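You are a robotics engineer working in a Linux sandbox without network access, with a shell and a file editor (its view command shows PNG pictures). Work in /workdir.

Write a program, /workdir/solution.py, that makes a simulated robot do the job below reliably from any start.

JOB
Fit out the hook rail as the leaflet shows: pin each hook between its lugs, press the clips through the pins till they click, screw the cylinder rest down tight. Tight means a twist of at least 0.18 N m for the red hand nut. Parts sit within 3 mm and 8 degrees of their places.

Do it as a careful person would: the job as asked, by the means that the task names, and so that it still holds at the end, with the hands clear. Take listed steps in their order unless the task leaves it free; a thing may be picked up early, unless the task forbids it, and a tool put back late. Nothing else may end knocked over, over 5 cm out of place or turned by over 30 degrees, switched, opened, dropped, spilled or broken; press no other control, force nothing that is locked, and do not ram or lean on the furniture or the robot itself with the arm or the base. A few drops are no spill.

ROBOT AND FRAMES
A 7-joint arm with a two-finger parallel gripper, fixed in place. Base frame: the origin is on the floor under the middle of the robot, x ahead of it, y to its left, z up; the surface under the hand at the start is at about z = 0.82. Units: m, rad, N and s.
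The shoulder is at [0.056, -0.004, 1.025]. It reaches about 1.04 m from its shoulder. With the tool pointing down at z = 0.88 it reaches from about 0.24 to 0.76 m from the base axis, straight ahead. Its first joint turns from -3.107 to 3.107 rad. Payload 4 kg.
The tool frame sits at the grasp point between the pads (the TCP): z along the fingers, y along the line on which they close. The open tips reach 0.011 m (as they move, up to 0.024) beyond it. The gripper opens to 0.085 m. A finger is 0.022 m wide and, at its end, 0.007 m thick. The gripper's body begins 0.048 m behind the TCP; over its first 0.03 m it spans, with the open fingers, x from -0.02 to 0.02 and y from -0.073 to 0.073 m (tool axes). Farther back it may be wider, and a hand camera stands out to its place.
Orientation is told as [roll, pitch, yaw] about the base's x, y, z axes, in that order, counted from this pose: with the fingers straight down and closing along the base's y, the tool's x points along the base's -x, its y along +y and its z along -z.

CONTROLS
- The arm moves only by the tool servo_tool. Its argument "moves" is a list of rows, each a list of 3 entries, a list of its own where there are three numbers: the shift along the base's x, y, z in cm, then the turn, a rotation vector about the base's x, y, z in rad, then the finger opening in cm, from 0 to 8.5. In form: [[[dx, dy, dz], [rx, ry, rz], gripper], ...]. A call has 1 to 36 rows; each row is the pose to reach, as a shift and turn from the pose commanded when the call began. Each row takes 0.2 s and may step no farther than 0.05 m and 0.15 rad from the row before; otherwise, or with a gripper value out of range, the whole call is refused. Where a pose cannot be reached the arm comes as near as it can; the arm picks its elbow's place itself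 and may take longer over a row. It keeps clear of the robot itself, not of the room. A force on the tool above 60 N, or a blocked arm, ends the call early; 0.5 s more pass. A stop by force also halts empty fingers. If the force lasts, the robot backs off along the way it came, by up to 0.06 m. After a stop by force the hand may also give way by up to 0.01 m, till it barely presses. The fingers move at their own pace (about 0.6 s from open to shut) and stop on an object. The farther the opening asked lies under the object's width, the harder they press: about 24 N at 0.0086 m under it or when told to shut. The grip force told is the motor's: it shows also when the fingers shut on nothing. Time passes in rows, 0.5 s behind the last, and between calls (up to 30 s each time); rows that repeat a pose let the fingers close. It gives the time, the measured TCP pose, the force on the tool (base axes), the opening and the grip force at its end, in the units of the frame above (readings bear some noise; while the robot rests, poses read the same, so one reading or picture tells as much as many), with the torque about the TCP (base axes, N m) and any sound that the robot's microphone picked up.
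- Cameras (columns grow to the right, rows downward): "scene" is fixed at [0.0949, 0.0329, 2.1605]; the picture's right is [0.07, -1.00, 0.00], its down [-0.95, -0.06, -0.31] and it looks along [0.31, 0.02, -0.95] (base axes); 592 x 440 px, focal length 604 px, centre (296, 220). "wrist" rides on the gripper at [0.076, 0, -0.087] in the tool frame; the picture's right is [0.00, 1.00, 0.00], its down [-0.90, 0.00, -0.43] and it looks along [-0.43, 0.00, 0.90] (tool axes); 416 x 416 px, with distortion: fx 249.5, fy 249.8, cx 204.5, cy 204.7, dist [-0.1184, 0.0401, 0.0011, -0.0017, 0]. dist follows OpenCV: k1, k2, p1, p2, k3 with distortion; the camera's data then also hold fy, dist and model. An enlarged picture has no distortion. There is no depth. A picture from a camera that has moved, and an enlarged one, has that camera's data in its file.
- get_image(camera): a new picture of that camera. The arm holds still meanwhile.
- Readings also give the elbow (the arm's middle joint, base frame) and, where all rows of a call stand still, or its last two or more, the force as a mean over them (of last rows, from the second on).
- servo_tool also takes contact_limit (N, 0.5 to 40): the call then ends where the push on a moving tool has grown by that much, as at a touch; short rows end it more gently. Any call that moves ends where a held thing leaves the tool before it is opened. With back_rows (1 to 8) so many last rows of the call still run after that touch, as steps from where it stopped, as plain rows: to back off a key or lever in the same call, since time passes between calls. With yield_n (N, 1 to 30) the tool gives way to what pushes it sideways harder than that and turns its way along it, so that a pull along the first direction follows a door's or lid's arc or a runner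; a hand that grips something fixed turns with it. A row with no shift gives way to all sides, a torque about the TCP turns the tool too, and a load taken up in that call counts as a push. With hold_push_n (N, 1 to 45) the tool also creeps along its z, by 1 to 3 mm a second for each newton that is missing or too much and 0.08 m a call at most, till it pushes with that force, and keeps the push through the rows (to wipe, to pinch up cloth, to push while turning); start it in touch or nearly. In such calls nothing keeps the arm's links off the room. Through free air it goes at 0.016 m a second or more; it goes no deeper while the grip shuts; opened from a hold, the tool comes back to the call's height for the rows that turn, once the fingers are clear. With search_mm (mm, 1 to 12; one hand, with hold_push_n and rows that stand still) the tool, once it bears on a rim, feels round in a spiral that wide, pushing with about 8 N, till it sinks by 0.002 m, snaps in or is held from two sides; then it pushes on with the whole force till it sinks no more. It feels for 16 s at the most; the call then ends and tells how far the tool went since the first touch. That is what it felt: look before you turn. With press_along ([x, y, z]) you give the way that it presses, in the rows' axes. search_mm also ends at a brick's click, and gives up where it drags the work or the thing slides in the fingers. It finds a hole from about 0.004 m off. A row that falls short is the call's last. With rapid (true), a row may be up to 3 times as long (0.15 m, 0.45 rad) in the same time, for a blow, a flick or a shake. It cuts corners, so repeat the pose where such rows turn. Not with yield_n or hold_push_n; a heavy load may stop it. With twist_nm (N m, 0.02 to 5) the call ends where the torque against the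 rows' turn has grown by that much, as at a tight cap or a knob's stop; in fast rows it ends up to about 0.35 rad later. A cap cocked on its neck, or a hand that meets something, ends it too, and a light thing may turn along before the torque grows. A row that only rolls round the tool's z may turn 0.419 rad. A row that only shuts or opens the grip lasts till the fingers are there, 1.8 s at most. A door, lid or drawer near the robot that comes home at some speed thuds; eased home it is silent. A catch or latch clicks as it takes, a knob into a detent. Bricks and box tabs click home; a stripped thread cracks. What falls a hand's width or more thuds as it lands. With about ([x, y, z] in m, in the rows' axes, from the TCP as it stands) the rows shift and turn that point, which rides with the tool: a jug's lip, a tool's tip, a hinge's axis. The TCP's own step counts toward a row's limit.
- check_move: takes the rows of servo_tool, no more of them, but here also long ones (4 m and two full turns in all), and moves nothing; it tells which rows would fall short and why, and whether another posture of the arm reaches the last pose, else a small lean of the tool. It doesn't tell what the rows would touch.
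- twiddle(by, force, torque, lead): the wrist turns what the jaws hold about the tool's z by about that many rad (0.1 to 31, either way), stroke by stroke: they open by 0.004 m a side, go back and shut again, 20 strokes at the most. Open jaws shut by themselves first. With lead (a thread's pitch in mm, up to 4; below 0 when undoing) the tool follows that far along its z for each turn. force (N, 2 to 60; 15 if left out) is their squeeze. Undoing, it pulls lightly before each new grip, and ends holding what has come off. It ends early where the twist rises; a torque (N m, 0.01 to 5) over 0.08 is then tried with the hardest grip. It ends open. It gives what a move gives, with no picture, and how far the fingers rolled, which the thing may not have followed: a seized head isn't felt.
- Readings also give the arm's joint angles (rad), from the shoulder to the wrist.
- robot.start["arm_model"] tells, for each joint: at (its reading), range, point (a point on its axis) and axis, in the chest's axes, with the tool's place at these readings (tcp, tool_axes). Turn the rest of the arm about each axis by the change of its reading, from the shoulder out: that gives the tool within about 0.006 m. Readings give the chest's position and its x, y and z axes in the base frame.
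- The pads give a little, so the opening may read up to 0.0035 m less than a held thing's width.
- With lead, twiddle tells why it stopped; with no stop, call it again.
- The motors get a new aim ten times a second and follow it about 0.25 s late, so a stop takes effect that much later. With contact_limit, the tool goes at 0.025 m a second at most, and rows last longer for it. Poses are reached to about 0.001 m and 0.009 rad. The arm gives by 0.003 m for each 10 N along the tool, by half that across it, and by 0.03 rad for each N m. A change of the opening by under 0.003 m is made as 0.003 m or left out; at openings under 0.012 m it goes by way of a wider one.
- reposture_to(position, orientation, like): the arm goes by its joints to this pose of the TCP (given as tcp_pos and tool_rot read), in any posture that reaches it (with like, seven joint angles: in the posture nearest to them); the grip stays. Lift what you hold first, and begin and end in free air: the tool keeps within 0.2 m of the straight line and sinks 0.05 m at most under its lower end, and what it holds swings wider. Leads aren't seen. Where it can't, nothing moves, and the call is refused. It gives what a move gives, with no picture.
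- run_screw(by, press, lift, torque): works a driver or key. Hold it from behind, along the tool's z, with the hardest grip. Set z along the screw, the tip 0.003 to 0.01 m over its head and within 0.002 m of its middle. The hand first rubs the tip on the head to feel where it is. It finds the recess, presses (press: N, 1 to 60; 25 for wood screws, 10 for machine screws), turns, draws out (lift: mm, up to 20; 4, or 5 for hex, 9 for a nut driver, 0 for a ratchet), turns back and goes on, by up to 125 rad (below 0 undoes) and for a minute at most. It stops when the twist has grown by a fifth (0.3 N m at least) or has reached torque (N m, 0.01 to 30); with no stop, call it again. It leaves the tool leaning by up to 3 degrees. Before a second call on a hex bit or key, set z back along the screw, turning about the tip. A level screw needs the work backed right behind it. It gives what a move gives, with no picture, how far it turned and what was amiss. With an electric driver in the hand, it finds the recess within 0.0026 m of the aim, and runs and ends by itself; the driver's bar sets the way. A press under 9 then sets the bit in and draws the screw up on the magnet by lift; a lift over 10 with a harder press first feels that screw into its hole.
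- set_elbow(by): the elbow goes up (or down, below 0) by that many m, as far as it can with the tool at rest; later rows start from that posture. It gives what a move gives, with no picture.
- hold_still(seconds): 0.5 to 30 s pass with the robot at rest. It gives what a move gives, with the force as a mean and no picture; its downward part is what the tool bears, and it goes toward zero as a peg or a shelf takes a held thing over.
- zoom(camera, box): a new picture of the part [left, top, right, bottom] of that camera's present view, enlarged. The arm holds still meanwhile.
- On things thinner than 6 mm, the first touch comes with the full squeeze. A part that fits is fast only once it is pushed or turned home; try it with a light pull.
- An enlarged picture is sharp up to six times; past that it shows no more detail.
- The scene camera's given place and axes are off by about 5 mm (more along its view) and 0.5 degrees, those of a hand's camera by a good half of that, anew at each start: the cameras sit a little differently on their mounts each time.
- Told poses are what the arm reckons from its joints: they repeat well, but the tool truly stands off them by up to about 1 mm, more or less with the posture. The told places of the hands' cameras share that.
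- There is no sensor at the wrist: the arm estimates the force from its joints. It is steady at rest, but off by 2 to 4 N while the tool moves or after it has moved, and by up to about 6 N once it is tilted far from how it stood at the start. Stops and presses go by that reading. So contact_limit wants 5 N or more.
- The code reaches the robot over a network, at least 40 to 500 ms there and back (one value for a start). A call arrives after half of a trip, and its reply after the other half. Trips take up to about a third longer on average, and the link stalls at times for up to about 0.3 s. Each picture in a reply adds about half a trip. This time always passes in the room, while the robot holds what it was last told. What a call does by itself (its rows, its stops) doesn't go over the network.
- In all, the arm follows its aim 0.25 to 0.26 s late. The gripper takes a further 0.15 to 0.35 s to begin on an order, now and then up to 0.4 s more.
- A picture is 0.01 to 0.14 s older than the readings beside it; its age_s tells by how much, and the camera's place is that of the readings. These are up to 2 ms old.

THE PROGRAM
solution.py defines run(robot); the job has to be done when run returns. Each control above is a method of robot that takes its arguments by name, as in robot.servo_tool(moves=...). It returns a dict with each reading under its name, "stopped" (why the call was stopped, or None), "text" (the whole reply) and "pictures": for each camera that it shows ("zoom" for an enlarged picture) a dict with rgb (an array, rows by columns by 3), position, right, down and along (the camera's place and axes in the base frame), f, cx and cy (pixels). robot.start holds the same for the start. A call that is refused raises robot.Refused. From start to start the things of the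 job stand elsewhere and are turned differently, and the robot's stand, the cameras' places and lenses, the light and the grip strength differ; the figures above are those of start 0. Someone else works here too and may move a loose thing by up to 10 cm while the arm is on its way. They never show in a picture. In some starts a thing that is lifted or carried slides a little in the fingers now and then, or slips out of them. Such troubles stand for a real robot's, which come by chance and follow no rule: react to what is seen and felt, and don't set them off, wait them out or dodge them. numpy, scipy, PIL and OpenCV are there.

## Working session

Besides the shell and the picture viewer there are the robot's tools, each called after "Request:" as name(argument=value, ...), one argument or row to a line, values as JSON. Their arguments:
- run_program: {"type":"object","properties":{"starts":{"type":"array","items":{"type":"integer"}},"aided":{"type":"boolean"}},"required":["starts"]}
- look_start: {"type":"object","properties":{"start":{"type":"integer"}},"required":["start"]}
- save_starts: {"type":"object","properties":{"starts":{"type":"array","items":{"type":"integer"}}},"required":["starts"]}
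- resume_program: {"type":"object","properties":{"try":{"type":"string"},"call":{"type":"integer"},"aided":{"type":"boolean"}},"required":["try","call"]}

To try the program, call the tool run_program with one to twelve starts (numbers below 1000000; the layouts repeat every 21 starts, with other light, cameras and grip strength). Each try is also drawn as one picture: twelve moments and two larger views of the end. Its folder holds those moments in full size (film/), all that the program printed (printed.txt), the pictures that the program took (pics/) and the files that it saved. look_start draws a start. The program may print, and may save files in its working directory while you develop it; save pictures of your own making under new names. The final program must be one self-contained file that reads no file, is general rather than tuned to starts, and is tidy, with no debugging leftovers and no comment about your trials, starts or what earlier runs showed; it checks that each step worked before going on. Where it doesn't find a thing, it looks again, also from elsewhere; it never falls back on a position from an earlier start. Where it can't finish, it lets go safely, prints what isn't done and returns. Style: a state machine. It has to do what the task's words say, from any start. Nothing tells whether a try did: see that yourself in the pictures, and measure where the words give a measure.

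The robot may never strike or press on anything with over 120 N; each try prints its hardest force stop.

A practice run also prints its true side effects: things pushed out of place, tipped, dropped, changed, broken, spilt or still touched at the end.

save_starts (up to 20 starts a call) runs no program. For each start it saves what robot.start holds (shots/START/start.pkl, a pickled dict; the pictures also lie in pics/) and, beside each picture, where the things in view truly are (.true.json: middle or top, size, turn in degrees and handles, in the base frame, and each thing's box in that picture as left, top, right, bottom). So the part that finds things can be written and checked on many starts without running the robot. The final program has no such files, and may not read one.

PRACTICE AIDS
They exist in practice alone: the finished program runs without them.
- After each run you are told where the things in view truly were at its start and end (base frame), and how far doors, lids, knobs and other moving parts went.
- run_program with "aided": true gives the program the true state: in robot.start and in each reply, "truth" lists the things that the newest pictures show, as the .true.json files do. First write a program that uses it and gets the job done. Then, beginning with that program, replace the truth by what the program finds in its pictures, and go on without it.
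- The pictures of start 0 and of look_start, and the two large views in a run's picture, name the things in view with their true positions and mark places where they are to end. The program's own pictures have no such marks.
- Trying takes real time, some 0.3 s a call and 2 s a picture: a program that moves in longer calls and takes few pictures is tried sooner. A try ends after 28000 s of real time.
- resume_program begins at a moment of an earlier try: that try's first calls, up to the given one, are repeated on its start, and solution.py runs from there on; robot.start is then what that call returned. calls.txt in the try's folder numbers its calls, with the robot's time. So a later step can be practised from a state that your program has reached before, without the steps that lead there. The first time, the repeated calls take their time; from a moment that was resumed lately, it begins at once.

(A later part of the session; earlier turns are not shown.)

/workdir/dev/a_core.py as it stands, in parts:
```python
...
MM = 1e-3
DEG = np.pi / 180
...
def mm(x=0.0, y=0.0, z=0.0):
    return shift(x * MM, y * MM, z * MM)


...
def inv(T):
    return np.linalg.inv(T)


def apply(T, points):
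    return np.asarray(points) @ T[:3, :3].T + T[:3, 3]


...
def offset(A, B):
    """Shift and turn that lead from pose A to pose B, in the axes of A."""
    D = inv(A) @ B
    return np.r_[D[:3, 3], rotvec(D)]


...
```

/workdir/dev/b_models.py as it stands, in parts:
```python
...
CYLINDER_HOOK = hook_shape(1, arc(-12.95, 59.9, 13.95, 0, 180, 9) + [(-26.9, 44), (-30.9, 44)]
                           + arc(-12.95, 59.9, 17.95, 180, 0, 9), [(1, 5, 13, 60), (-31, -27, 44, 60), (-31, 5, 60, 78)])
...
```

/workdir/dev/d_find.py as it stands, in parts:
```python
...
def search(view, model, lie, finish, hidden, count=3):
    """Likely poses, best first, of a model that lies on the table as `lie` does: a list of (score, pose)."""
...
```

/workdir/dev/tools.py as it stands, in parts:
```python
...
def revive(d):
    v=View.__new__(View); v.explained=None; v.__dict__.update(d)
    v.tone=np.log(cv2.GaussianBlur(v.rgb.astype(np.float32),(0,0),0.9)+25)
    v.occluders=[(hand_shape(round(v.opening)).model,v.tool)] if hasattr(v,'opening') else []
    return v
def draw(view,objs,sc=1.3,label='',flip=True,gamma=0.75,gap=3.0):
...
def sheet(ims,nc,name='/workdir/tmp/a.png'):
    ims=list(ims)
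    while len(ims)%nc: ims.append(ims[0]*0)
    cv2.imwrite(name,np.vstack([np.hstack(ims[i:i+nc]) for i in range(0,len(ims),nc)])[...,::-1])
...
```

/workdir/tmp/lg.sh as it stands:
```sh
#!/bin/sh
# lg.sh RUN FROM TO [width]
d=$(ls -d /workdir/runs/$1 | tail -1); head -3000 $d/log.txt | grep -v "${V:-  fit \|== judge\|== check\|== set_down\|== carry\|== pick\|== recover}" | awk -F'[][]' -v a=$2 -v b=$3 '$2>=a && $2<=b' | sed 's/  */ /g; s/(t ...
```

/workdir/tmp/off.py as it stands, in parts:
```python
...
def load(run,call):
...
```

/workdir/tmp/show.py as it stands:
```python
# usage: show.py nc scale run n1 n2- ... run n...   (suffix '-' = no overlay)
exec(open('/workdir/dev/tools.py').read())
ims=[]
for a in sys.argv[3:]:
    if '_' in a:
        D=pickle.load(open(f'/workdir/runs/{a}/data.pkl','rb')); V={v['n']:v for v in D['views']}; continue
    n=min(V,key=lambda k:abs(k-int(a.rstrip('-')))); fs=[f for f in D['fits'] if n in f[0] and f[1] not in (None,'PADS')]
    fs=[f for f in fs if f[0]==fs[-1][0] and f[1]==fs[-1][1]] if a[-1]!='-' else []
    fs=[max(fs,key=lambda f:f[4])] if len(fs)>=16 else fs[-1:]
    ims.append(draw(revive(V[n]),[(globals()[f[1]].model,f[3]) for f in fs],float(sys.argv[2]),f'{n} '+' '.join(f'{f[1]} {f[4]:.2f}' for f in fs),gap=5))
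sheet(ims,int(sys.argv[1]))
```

```bash
cd /workdir; V=zzzz tmp/lg.sh 064_start52 1 135 150 | grep -v "fit \(None\|HOOK_B\|PIN_B\|NUT\|REST\|PIN\|CLIP\|HOSE\)" | head -120
```

```text
[8] fit PADS [7, 8] 0.77 1055 d [ 0.25 -0.13 -2.01 -0.01 0.08 -0.22]
[9] fit LEAFLET [9] 0.89 146 d [11.98 4.99 0.35 0.15 -0. 1.69]
[48] mount [ 0.46 -0.92 2.02 -0.18 -0.15 0.21] rail [575.81 85.7 819.65 0.12 0.04 -90. ] missing ['left pin', 'right pin']
[48] == find cylinder hook t 100
[55] == judge cylinder hook t 115
[55] seat miss [ 529.3 365.88 840.47 0.13 0.1 -111.19] fitted False
[55] == pick cylinder hook t 115
[55] grasp [[0, -8, 68], 12, 0.0, -90, ('lean', 0), ('depth', 27)] gap 24 slant 0 0.0 s
[62] == carry cylinder hook t 129
[63] hold change [ 0.1 0.28 0.45 0.61 -0.3 0.89] w 11.9 grip 38.7 q 0.75
[66] hold change [-2.04 -0.28 3.97 -0.41 0.6 -0.34] w 11.9 grip 39.1 q 0.78
[68] hold change [-0.46 -0.25 -0.02 -0.32 0.57 -0.01] w 11.9 grip 38.7 q 0.81
[68] fit RAIL [68] 0.63 573 d [-0.22 0.18 -0.34 0.01 0.07 0.02]
[68] == set_down cylinder hook t 135
[70] {'cl': 5} stop: row 12: touch {} F [-1.9 1.9 0.7] w 11.9
[70] part vs goal [-0.08 0.03 20.87 0.12 0.01 0.14]
[70] >> feel_round 
[71] {} F [-2.11 -0.26 9.89] w 11.9
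[73] !! TROUBLE the cylinder hook stuck 21 mm before its seat
[73] == recover cylinder hook t 149
[74] == carry cylinder hook t 150
[75] hold change [-0.12 -0.13 0.54 -0.12 0.11 -0.23] w 11.9 grip 38.7 q 0.84
[77] hold change [-0.35 0.01 -0.12 -0.09 0.32 -0.3 ] w 11.9 grip 38.6 q 0.84
[77] fit RAIL [77] 0.63 577 d [-0.16 0.24 -0.07 0.02 0.07 0.02]
[77] == set_down cylinder hook t 152
[81] {'cl': 5} stop: row 11: touch {} F [-1.2 1.3 0.2] w 11.9
[81] part vs goal [ 0.28 0.25 20.68 0.43 0.03 -0.13]
[81] >> feel_round 
[82] {} F [-3.31 -1.02 5.12] w 11.9
[84] !! TROUBLE the cylinder hook stuck 21 mm before its seat
[84] == recover cylinder hook t 168
[85] == carry cylinder hook t 170
[86] hold change [ 0.02 -0.03 0.46 0.04 -0.03 0.04] w 11.9 grip 39.1 q 0.84
[87] hold change [-0.15 -0.02 0.12 -0.02 0.11 0.02] w 11.9 grip 39.1 q 0.84
[87] fit RAIL [87] 0.65 580 d [-0.13 0.09 -0.02 0. 0.07 -0.04]
[87] == set_down cylinder hook t 170
[89] {'cl': 5} stop: row 12: touch {} F [-0.3 0.7 1.3] w 11.9
[89] part vs goal [ 0.16 0.58 20.04 -0.05 0.11 0.21]
[89] >> feel_round 
[90] {} F [-1.02 1.4 7.65] w 11.9
[92] !! TROUBLE the cylinder hook stuck 20 mm before its seat
[92] == recover cylinder hook t 185
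[93] == carry cylinder hook t 186
[94] hold change [-0.04 -0.03 0.21 0.02 0.07 0.05] w 11.9 grip 39.2 q 0.84
[94] goal cost 10
[98] hold change [ 0.32 0.06 0.69 -0. -0.84 -0.38] w 11.9 grip 39.0 q 0.85
[98] goal cost 10
[98] == set_down cylinder hook t 193
[101] part vs goal [ 0.1 0.15 -2.71 -0.19 -0.01 -0.35]
[103] == check cylinder hook t 203
[109] == judge cylinder hook t 215
[109] seat miss [385.94 378.39 832.6 0.01 0.06 -0.34] fitted False
[109] == pick cylinder hook t 215
[109] grasp [[0, -8, 68], 12, 0.0, -90, ('lean', 0), ('depth', 27)] gap 24 slant 0 0.0 s
[115] == carry cylinder hook t 228
[116] hold change [-1.55 -0.4 4.78 -0. -0.54 0.23] w 11.9 grip 39.2 q 0.77
[120] hold change [-0.78 0.07 -0.45 0.13 1.13 -0.19] w 11.9 grip 38.5 q 0.75
[120] fit RAIL [120] 0.64 581 d [-0.18 0.17 -0.2 0.08 0.08 -0.06]
[120] == set_down cylinder hook t 235
[122] {'cl': 5} stop: row 12: touch {} F [-2.9 0.6 -0.4] w 11.9
[122] part vs goal [-0.17 0.13 20.14 0.09 0.01 -0.28]
[122] >> feel_round 
[123] {} F [-1.39 -0.73 8.34] w 11.9
[125] !! TROUBLE the cylinder hook stuck 20 mm before its seat
[125] == recover cylinder hook t 250
[126] == carry cylinder hook t 251
[127] hold change [-1.2 -0.23 1.03 -0.24 1.03 -0.22] w 11.9 grip 38.8 q 0.8
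[129] hold change [-0.29 0.08 -0.28 -0.06 0.41 -0.4 ] w 11.9 grip 38.7 q 0.82
[129] fit RAIL [129] 0.64 571 d [-0.12 0.26 -0.03 0.02 0.07 -0.01]
[129] == set_down cylinder hook t 253
[132] {'cl': 5} stop: row 12: touch {} F [-1.5 -0.1 1.7] w 11.9
[132] part vs goal [ 0.04 0.18 19.95 -0.08 0.01 -0.07]
[132] >> feel_round 
[133] {} F [-1.69 0.64 6.21] w 11.9
[135] !! TROUBLE the cylinder hook stuck 20 mm before its seat
[135] == recover cylinder hook t 269
```

```bash
cd /workdir; V=zzzz tmp/lg.sh 064_start52 135 480 150 | grep  "TROUBLE\|part vs\|hold change\|grasp\|seat miss" | head -110 | cut -c1-100; python3 tmp/show.py 4 1.0 064_start52 63 68 77 87 120 129 68- 87-
```

```text
[135] !! TROUBLE the cylinder hook stuck 20 mm before its seat
[137] hold change [ 0.08 -0.08 0.07 0.02 0.07 0.22] w 11.9 grip 39.1 q 0.77
[138] hold change [ 0.04 0.07 0.14 -0.1 -0.05 -0.45] w 11.9 grip 39.1 q 0.75
[145] part vs goal [ 0.34 0.06 19.81 -0.06 -0.01 -0.3 ]
[148] !! TROUBLE the cylinder hook stuck 20 mm before its seat
[150] hold change [ 0.13 -0.05 0.05 0.12 0.22 0.57] w 11.9 grip 38.4 q 0.81
[154] hold change [ 0.52 0.18 0.47 0.22 -0.88 0.13] w 11.9 grip 38.4 q 0.83
[161] part vs goal [-0. -0.02 -3.15 -0.2 -0.04 0.06]
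[205] seat miss [386.06 358.22 835.71 72.59 0.33 -0.11] fitted False
[205] grasp [[0, -8, 68], 12, 1.3, -90, ('lean', -12), ('depth', 18)] gap 24 slant 61 0.3 s
[215] hold change [-2.79 0.2 3.72 0.25 1.68 0.62] w 11.5 grip 38.8 q 0.78
[219] hold change [-0.08 -0.05 0.26 0. 0.35 -0.02] w 11.5 grip 39.3 q 0.81
[222] part vs goal [ 0.29 -0.03 21.46 0.19 -0.13 0.12]
[225] !! TROUBLE the cylinder hook stuck 21 mm before its seat
[227] hold change [ 0.24 -0.07 0.46 -0.31 0.97 -0.15] w 11.5 grip 38.7 q 0.83
[229] hold change [-0.18 0.05 -0.11 -0.13 0.23 -0.2 ] w 11.5 grip 38.4 q 0.83
[236] part vs goal [ 0.67 0.04 21.85 0.19 -0.14 -0.14]
[239] !! TROUBLE the cylinder hook stuck 22 mm before its seat
[241] hold change [-0.02 -0.03 0.24 -0.04 0.24 -0.08] w 11.5 grip 39.1 q 0.84
[243] hold change [-0.04 0.01 0.19 -0. 0.04 -0.05] w 11.5 grip 38.7 q 0.84
[250] part vs goal [-0.82 0.33 21.46 0.07 0.52 -0.02]
[253] !! TROUBLE the cylinder hook stuck 21 mm before its seat
[255] hold change [-0.03 0.09 -0.02 -0.13 0.24 -0.02] w 11.5 grip 39.0 q 0.84
[259] hold change [ 0.36 0.06 0.61 0.06 -0.79 0.01] w 11.5 grip 38.7 q 0.86
[266] part vs goal [ 0.49 0.26 -3.26 -0.07 -0.29 0.06]
[273] seat miss [386.43 337.69 832.64 -0.03 0.07 0.11] fitted False
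[273] grasp [[0, -8, 68], 12, 0.0, -90, ('lean', 0), ('depth', 27)] gap 24 slant 0 0.0 s
[280] hold change [-2.06 -0.43 5.94 -0.32 -0.3 0.04] w 11.9 grip 39.0 q 0.81
[284] hold change [-0.89 -0.05 -0.91 -0.06 1.5 0.26] w 11.9 grip 39.2 q 0.82
[289] part vs goal [ 0.03 0.25 19.93 0.25 0.28 -0.44]
[292] !! TROUBLE the cylinder hook stuck 20 mm before its seat
[294] hold change [-0.16 -0.09 -0.05 0.01 0.58 0.13] w 11.9 grip 38.8 q 0.82
[296] hold change [-0.16 0.01 -0.06 0.06 0.23 0.04] w 11.9 grip 38.4 q 0.84
[300] part vs goal [-0.11 0.14 20.15 0.26 0.06 -0.08]
[303] !! TROUBLE the cylinder hook stuck 20 mm before its seat
[305] hold change [ 0.16 -0.09 0.26 0.08 0.07 -0.03] w 11.9 grip 38.6 q 0.8
[307] hold change [ 0. -0.05 0.26 -0.07 -0.18 0.07] w 11.9 grip 38.8 q 0.85
[310] part vs goal [ 0.27 -0.24 19.97 0.03 -0.22 -0.23]
[313] !! TROUBLE the cylinder hook stuck 20 mm before its seat
[315] hold change [-0.07 -0.1 -0.14 -0.08 0.23 -0.33] w 11.9 grip 39.2 q 0.85
[319] hold change [ 0.39 -0.09 0.59 -0.02 -0.84 -0.01] w 11.9 grip 38.8 q 0.84
[324] part vs goal [ 0.09 0.49 -2.86 -0.23 -0.39 0.3 ]
[332] seat miss [386.31 378.16 832.94 -0.12 0.04 0.09] fitted False
[332] grasp [[0, -8, 68], 12, 0.0, -90, ('lean', 0), ('depth', 27)] gap 24 slant 0 0.0 s
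[341] hold change [-1.87 -0.14 4.85 -0.04 -0.38 0.09] w 11.9 grip 38.7 q 0.79
[345] hold change [-0.85 -0.07 -0.48 0.06 1.23 0.32] w 11.9 grip 38.9 q 0.83
[347] part vs goal [ 0.05 -0.08 20.35 -0.2 -0.13 -0.06]
[350] !! TROUBLE the cylinder hook stuck 20 mm before its seat
[352] hold change [-0.21 -0.06 0.2 -0.01 0.56 0. ] w 11.9 grip 39.1 q 0.81
[354] hold change [-0.2 0.02 0.3 0.11 0.05 0.17] w 11.9 grip 39.0 q 0.84
[356] part vs goal [-0.18 0.15 20.09 0.23 0.15 0.22]
[359] !! TROUBLE the cylinder hook stuck 20 mm before its seat
[361] hold change [-0.17 -0.09 0.23 0. 0.2 -0.06] w 11.9 grip 38.5 q 0.83
[363] hold change [-0.12 0.01 0.22 -0.01 0.11 0.02] w 11.9 grip 38.7 q 0.85
[368] part vs goal [ 0.03 0.47 20.49 0.32 -0.2 0.27]
[371] !! TROUBLE the cylinder hook stuck 20 mm before its seat
[373] hold change [ 0.09 -0.01 0.22 -0.02 0.21 -0.08] w 11.9 grip 39.1 q 0.86
[377] hold change [ 0.31 0.04 0.51 0.02 -0.73 -0.2 ] w 11.9 grip 38.6 q 0.84
[380] part vs goal [ 0.39 -0.04 -3.86 0.2 0.12 -0.13]
[388] seat miss [385.85 377.84 832.51 -0.03 0.08 -0.23] fitted False
[388] grasp [[0, -8, 68], 12, 0.0, -90, ('lean', 0), ('depth', 27)] gap 24 slant 0 0.0 s
[395] hold change [-1.65 -0.14 5.11 -0.01 -0.5 -0.37] w 11.9 grip 38.5 q 0.78
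[399] hold change [-0.77 0.02 -0.42 0.06 1.13 0.02] w 11.9 grip 38.9 q 0.8
[403] part vs goal [-0.03 0.17 19.73 -0.01 -0.06 0.02]
[406] !! TROUBLE the cylinder hook stuck 20 mm before its seat
[408] hold change [-0.71 -0.19 -0.14 -0.07 1. -0.09] w 11.9 grip 39.1 q 0.8
[410] hold change [-0.08 0.01 0.2 0.12 -0.05 0.3 ] w 11.9 grip 39.0 q 0.83
[413] part vs goal [ 0.09 0.36 20.94 -0.2 0.15 0.26]
[415] part vs goal [ 0.38 -0.83 -4.35 -0.14 0.1 0.21]
[423] seat miss [ 0.32 1.39 -0.25 0.2 0.01 -0.59] fitted True
[464] seat miss [ 484.64 -214.88 842.48 0.57 0.21 0.2 ] fitted False
[464] grasp [[-4.9, 0.0, 0.0], 22.0, 1.0, 0, 0, -3, 10, 4.5] gap 29 slant 3 0.4 s
[474] hold change [-0.89 -0.06 0.91 -0.48 -0.26 -0.32] w 21.7 grip 38.7 q 0.73
[480] hold change [ 0.32 -0.01 -0.28 -0.23 -0.06 -0.02] w 21.7 grip 38.9 q 0.74
```

View /workdir/tmp/a.png

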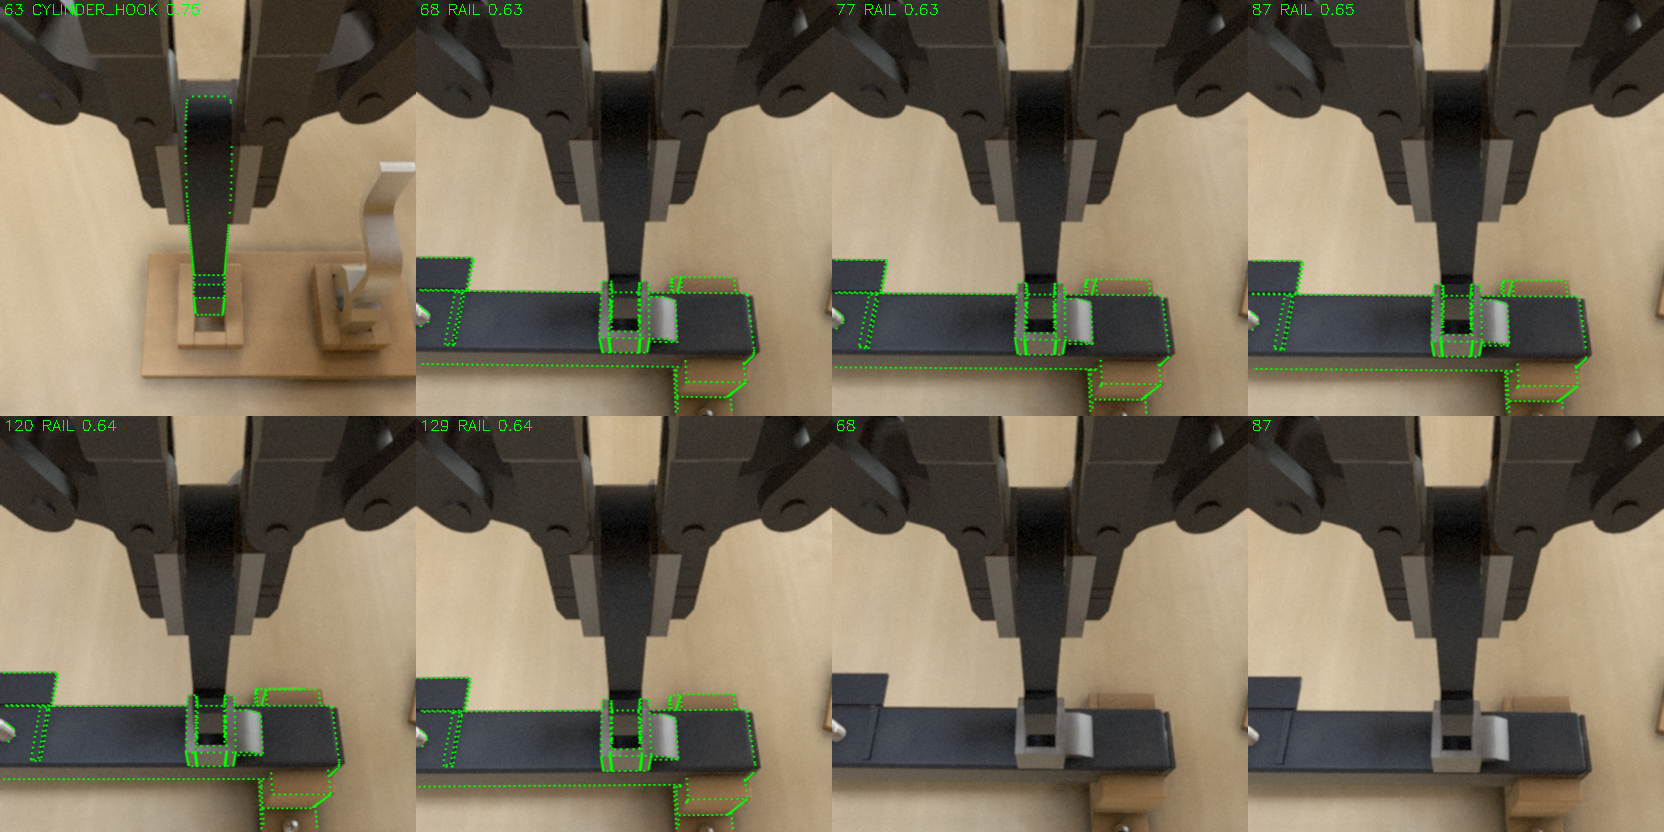

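```bash
cd /workdir; cat > tmp/t21.py <<'E'
import glob,re,numpy as np
for r in sorted(glob.glob('/workdir/runs/05[2679]*')+glob.glob('/workdir/runs/06[24]*')):
    try: L=open(r+'/log.txt').read().split('\n')
    except: continue
    part=''
    for i,l in enumerate(L):
        if '== carry' in l: part=l.split('carry ')[1].split(' t ')[0]
        if 'hold change' in l and 'clip' not in part:
            d=np.array(re.search(r'\) \[(.*?)\]',l)[1].split(),float)
            if np.linalg.norm(d[:3])>2.2 or np.abs(d[3:]).max()>4:
                nx=next((m for m in L[i+1:i+14] if 'part vs goal' in m or 'TROUBLE' in m),'')
                print(r[-11:],l.split()[0],part,d.round(1),l.split('grip')[1],'|',re.sub(' +',' ',nx)[6:70])
E
python3 tmp/t21.py; cat > tmp/t22.py <<'E'
exec(open('/workdir/dev/tools.py').read())
D=pickle.load(open('/workdir/runs/064_start52/data.pkl','rb')); V={v['n']:v for v in D['views']}
for n in (63,66,116,280,341):
    fs=[f for f in D['fits'] if f[0]==[n] and f[1]=='CYLINDER_HOOK']; T=V[n]['tool']; c=mm(0,-8,68)
    for f in [fs[0]]+sorted(fs[1:],key=lambda f:-f[4])[:3]: print(n,round(f[4],2),(apply(inv(T)@f[3]@c,np.zeros(3))-apply(inv(T)@fs[0][2]@c,np.zeros(3)))/MM,offset(fs[0][2],f[3])[3:]/DEG)
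ims=[]
for n in (66,116):
    fs=[f for f in D['fits'] if f[0]==[n] and f[1]=='CYLINDER_HOOK']
    for f in (fs[0],max(fs,key=lambda f:f[4])): ims.append(draw(revive(V[n]),[(CYLINDER_HOOK.model,f[3])],3,'',gap=6,gamma=.55)[150:1100,450:850])
sheet(ims,4)
E
python3 tmp/t22.py
```

```text
052_start16 [104] cylinder hook [ 0.   0.   4.  -0.4 -4.6 -0. ]  19.9 q 0.86 | part vs goal [ 2.14 0.26 0.25 -0.13 0.1 0.1 ]
052_start16 [131] cylinder hook [ 6.  -0.2  6.7  1.2 -0.2  1.1]  18.7 q 0.85 | !! TROUBLE the arm stopped (stopped in row 7: the held thing lef
052_start18 [478] right pin [-2.4  0.2  2.5 -0.6 -0.6  0.1]  22.1 q 0.82 | !! TROUBLE the arm stopped (stopped in row 4: the held thing lef
052_start18 [527] right pin [-2.1  0.5  2.3  0.4 -0.9  0.6]  22.0 q 0.82 | part vs goal [ 1.47 0.37 -0.39 -0.07 0.13 -0.24]
052_start21 [220] right pin [-2.  -0.1  1.8 -1.1 -0.6  0.1]  41.6 q 0.72 | part vs goal [ 0.88 -0.3 -0.31 -0.26 0.37 -0.44]
052_start25 [84] cylinder hook [-1.2  0.1  3.2 -0.3  1.7 -0.3]  26.1 q 0.74 | art vs goal [ 0.4 0.67 -0.99 0.53 -0. 0.12]
052_start25 [119] left pin [-2.5 -0.   3.  -4.5 -1.4  0.7]  25.9 q 0.74 | part vs goal [ 0.28 0.28 -3.47 0.04 0.03 -0.11]
056_start22 [99] left pin [-1.9  0.2  1.2 -1.3 -0.   0.8]  39.8 q 0.73 | part vs goal [-26.28 -0.52 0.26 0.34 0.34 0.17]
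056_start22 [346] hand nut [ 0.5 -0.  -2.4  0.1 -0.   0.1]  39.8 q 0.79 | part vs goal [-0.13 0.01 -0.99 -0.01 0.18 0.06]
056_start24 [198] cylinder hook [-1.7 -0.2 -0.1 -0.6  4.6 -0.9]  21.8 q 0.83 | part vs goal [-0.55 -0.35 23.41 -0.02 0.19 0.45]
056_start26 [109] left pin [-2.  -0.1  2.  -0.2 -0.6  0. ]  43.0 q 0.74 | part vs goal [ 0.69 -0.28 -0.12 0.07 0.97 0.17]
056_start26 [416] right pin [-2.  -0.3  2.  -1.2 -0.6 -0.4]  42.9 q 0.73 | part vs goal [ 0.49 -0.3 0.27 -0.12 0.19 -0.14]
057_start29 [69] cylinder hook [-3.1  0.  15.5 -0.4  0.9  0.1]  39.7 q 0.88 | art vs goal [-0.14 -0.38 -1.5 0.07 0.35 0.45]
057_start29 [101] left pin [-2.2 -0.5  2.6 -0.5 -1.4 -1.1]  39.9 q 0.66 | part vs goal [ 0.24 0.15 -3.6 -0.21 0.3 -0.11]
057_start29 [336] right pin [-1.2 -0.   1.9  1.9  0.5  1.4]  39.8 q 0.66 | part vs goal [-1.22 0.27 0.3 -0.15 0.18 0.13]
057_start33 [145] left pin [-1.8  0.4  2.2  0.  -1.1  0.5]  29.0 q 0.77 | !! TROUBLE the arm stopped (stopped in row 4: the held thing lef
057_start33 [628] right pin [-1.7  0.5  1.7 -0.6 -0.6  0.6]  28.9 q 0.74 | part vs goal [ 1.39 -0.07 -0.79 0.18 0.1 -0.25]
057_start34 [66] cylinder hook [-1.5 -0.1  4.8  0.2  2.3  0.3]  31.3 q 0.79 | art vs goal [-0.26 0.19 -1.45 0.16 0.21 -0.11]
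057_start34 [230] right pin [-1.8 -0.8  1.7  0.  -0.6 -1.4]  31.1 q 0.72 | part vs goal [ 1.69 0.21 -0.25 -0.11 0.24 -0.15]
059_start38 [76] cylinder hook [-1.8  0.2  1.3  0.3  1.4  0.6]  31.1 q 0.74 | art vs goal [-0.1 -0.45 -1.02 0.1 0.35 -0.38]
059_start38 [555] cylinder rest [ 0.7  0.2  4.   0.7  4.4 -2.2]  26.4 q 0.78 | part vs goal [-0.22 -0.2 -2.26 -0.14 0.43 -0.07]
059_start39 [332] right pin [-2.1  0.7  1.7  0.  -0.4  0.5]  31.5 q 0.8 | part vs goal [ 0.67 0.04 -0.18 -0.17 0.45 -0.21]
059_start39 [421] cylinder rest [ 0.2  0.2  6.7 -0.3  0.1  0. ]  27.2 q 0.82 | !! TROUBLE the arm stopped (stopped in row 4: the held thing lef
059_start39 [470] hand nut [ 0.2 -0.  -3.4  1.4  0.1  0.8]  30.7 q 0.79 | part vs goal [ 0.07 -0.19 -1.64 -0.04 0.07 0.06]
062_start20 [93] left pin [-2.2 -0.6  2.  -0.2 -0.6 -1. ]  23.9 q 0.68 | part vs goal [ 0.74 0. -0.26 -0.17 0.09 0.37]
062_start20 [169] hose hook [-0.7  0.   5.2  0.4  2.9  0.4]  23.5 q 0.84 | part vs goal [-0.18 0.19 -0.69 -0.37 0.04 0.08]
064_start41 [103] left pin [-0.8 -0.1  0.5  0.2  4.7  0.1]  25.5 q 0.81 | part vs goal [ 1.6 -0.15 -0.45 -0.1 0.36 0.45]
064_start48 [255] right pin [-2.  -0.2  1.7 -1.8 -0.4 -0.6]  36.7 q 0.66 | part vs goal [ 0.85 0.05 -0. 0.02 0.5 -0.29]
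064_start50 [296] hose hook [-1.2  0.2  3.6  0.6  2.5  0.8]  33.9 q 0.91 | part vs goal [-0.37 -0.46 -0.32 0.35 0.18 0.11]
064_start52 [66] cylinder hook [-2.  -0.3  4.  -0.4  0.6 -0.3]  39.1 q 0.78 | art vs goal [-0.08 0.03 20.87 0.12 0.01 0.14]
064_start52 [116] cylinder hook [-1.6 -0.4  4.8 -0.  -0.5  0.2]  39.2 q 0.77 | part vs goal [-0.17 0.13 20.14 0.09 0.01 -0.28]
064_start52 [215] cylinder hook [-2.8  0.2  3.7  0.2  1.7  0.6]  38.8 q 0.78 | part vs goal [ 0.29 -0.03 21.46 0.19 -0.13 0.12]
064_start52 [280] cylinder hook [-2.1 -0.4  5.9 -0.3 -0.3  0. ]  39.0 q 0.81 | part vs goal [ 0.03 0.25 19.93 0.25 0.28 -0.44]
064_start52 [341] cylinder hook [-1.9 -0.1  4.8 -0.  -0.4  0.1]  38.7 q 0.79 | part vs goal [ 0.05 -0.08 20.35 -0.2 -0.13 -0.06]
064_start52 [395] cylinder hook [-1.6 -0.1  5.1 -0.  -0.5 -0.4]  38.5 q 0.78 | part vs goal [-0.03 0.17 19.73 -0.01 -0.06 0.02]
064_start52 [631] right pin [-1.8  0.   2.2  0.1 -1.1  0.4]  38.7 q 0.73 | part vs goal [ 0.94 -0.13 -0.29 -0.07 0.27 -0.28]
63 0.72 [0.1  0.28 0.45] [-0.3   0.61 -0.89]
63 0.75 [-1.45 -0.09  7.51] [-1.77 -0.07  0.03]
63 0.73 [-0.91  0.18  1.3 ] [ 0.34  0.45 -0.62]
63 0.73 [-0.57  0.2   0.99] [ 0.14  0.49 -0.7 ]
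66 0.72 [-0.29 -0.07  0.05] [ 0.43  0.06 -0.54]
66 0.78 [-2.04 -0.28  3.97] [ 0.61 -0.4   0.34]
66 0.73 [-1.1  -0.16  0.61] [ 1.02 -0.1  -0.19]
66 0.7 [-1.12 -0.4   7.06] [-2.17 -0.77  0.85]
116 0.7 [-0.37 -0.38  0.02] [ 0.09  0.04 -0.22]
116 0.77 [-1.55 -0.4   4.78] [-0.54 -0.   -0.23]
116 0.77 [-1.87 -0.45  5.42] [-0.46 -0.02 -0.32]
116 0.76 [-1.28 -0.36  4.19] [-0.58 -0.02 -0.01]
280 0.68 [-0.17 -0.04  0.51] [-0.07 -0.05  0.35]
280 0.81 [-2.06 -0.43  5.94] [-0.3  -0.32 -0.04]
280 0.79 [-1.85 -0.39  5.67] [-0.37 -0.37  0.27]
280 0.77 [-1.46 -0.3   5.12] [-0.59 -0.22  0.08]
341 0.7 [-0.07 -0.41 -0.09] [-0.23 -0.52  0.72]
341 0.79 [-1.87 -0.14  4.85] [-0.39 -0.04 -0.09]
341 0.78 [-1.7  -0.15  4.67] [-0.48 -0.06 -0.07]
341 0.75 [-1.42  0.34 20.7 ] [-4.48  0.27  1.24]
```

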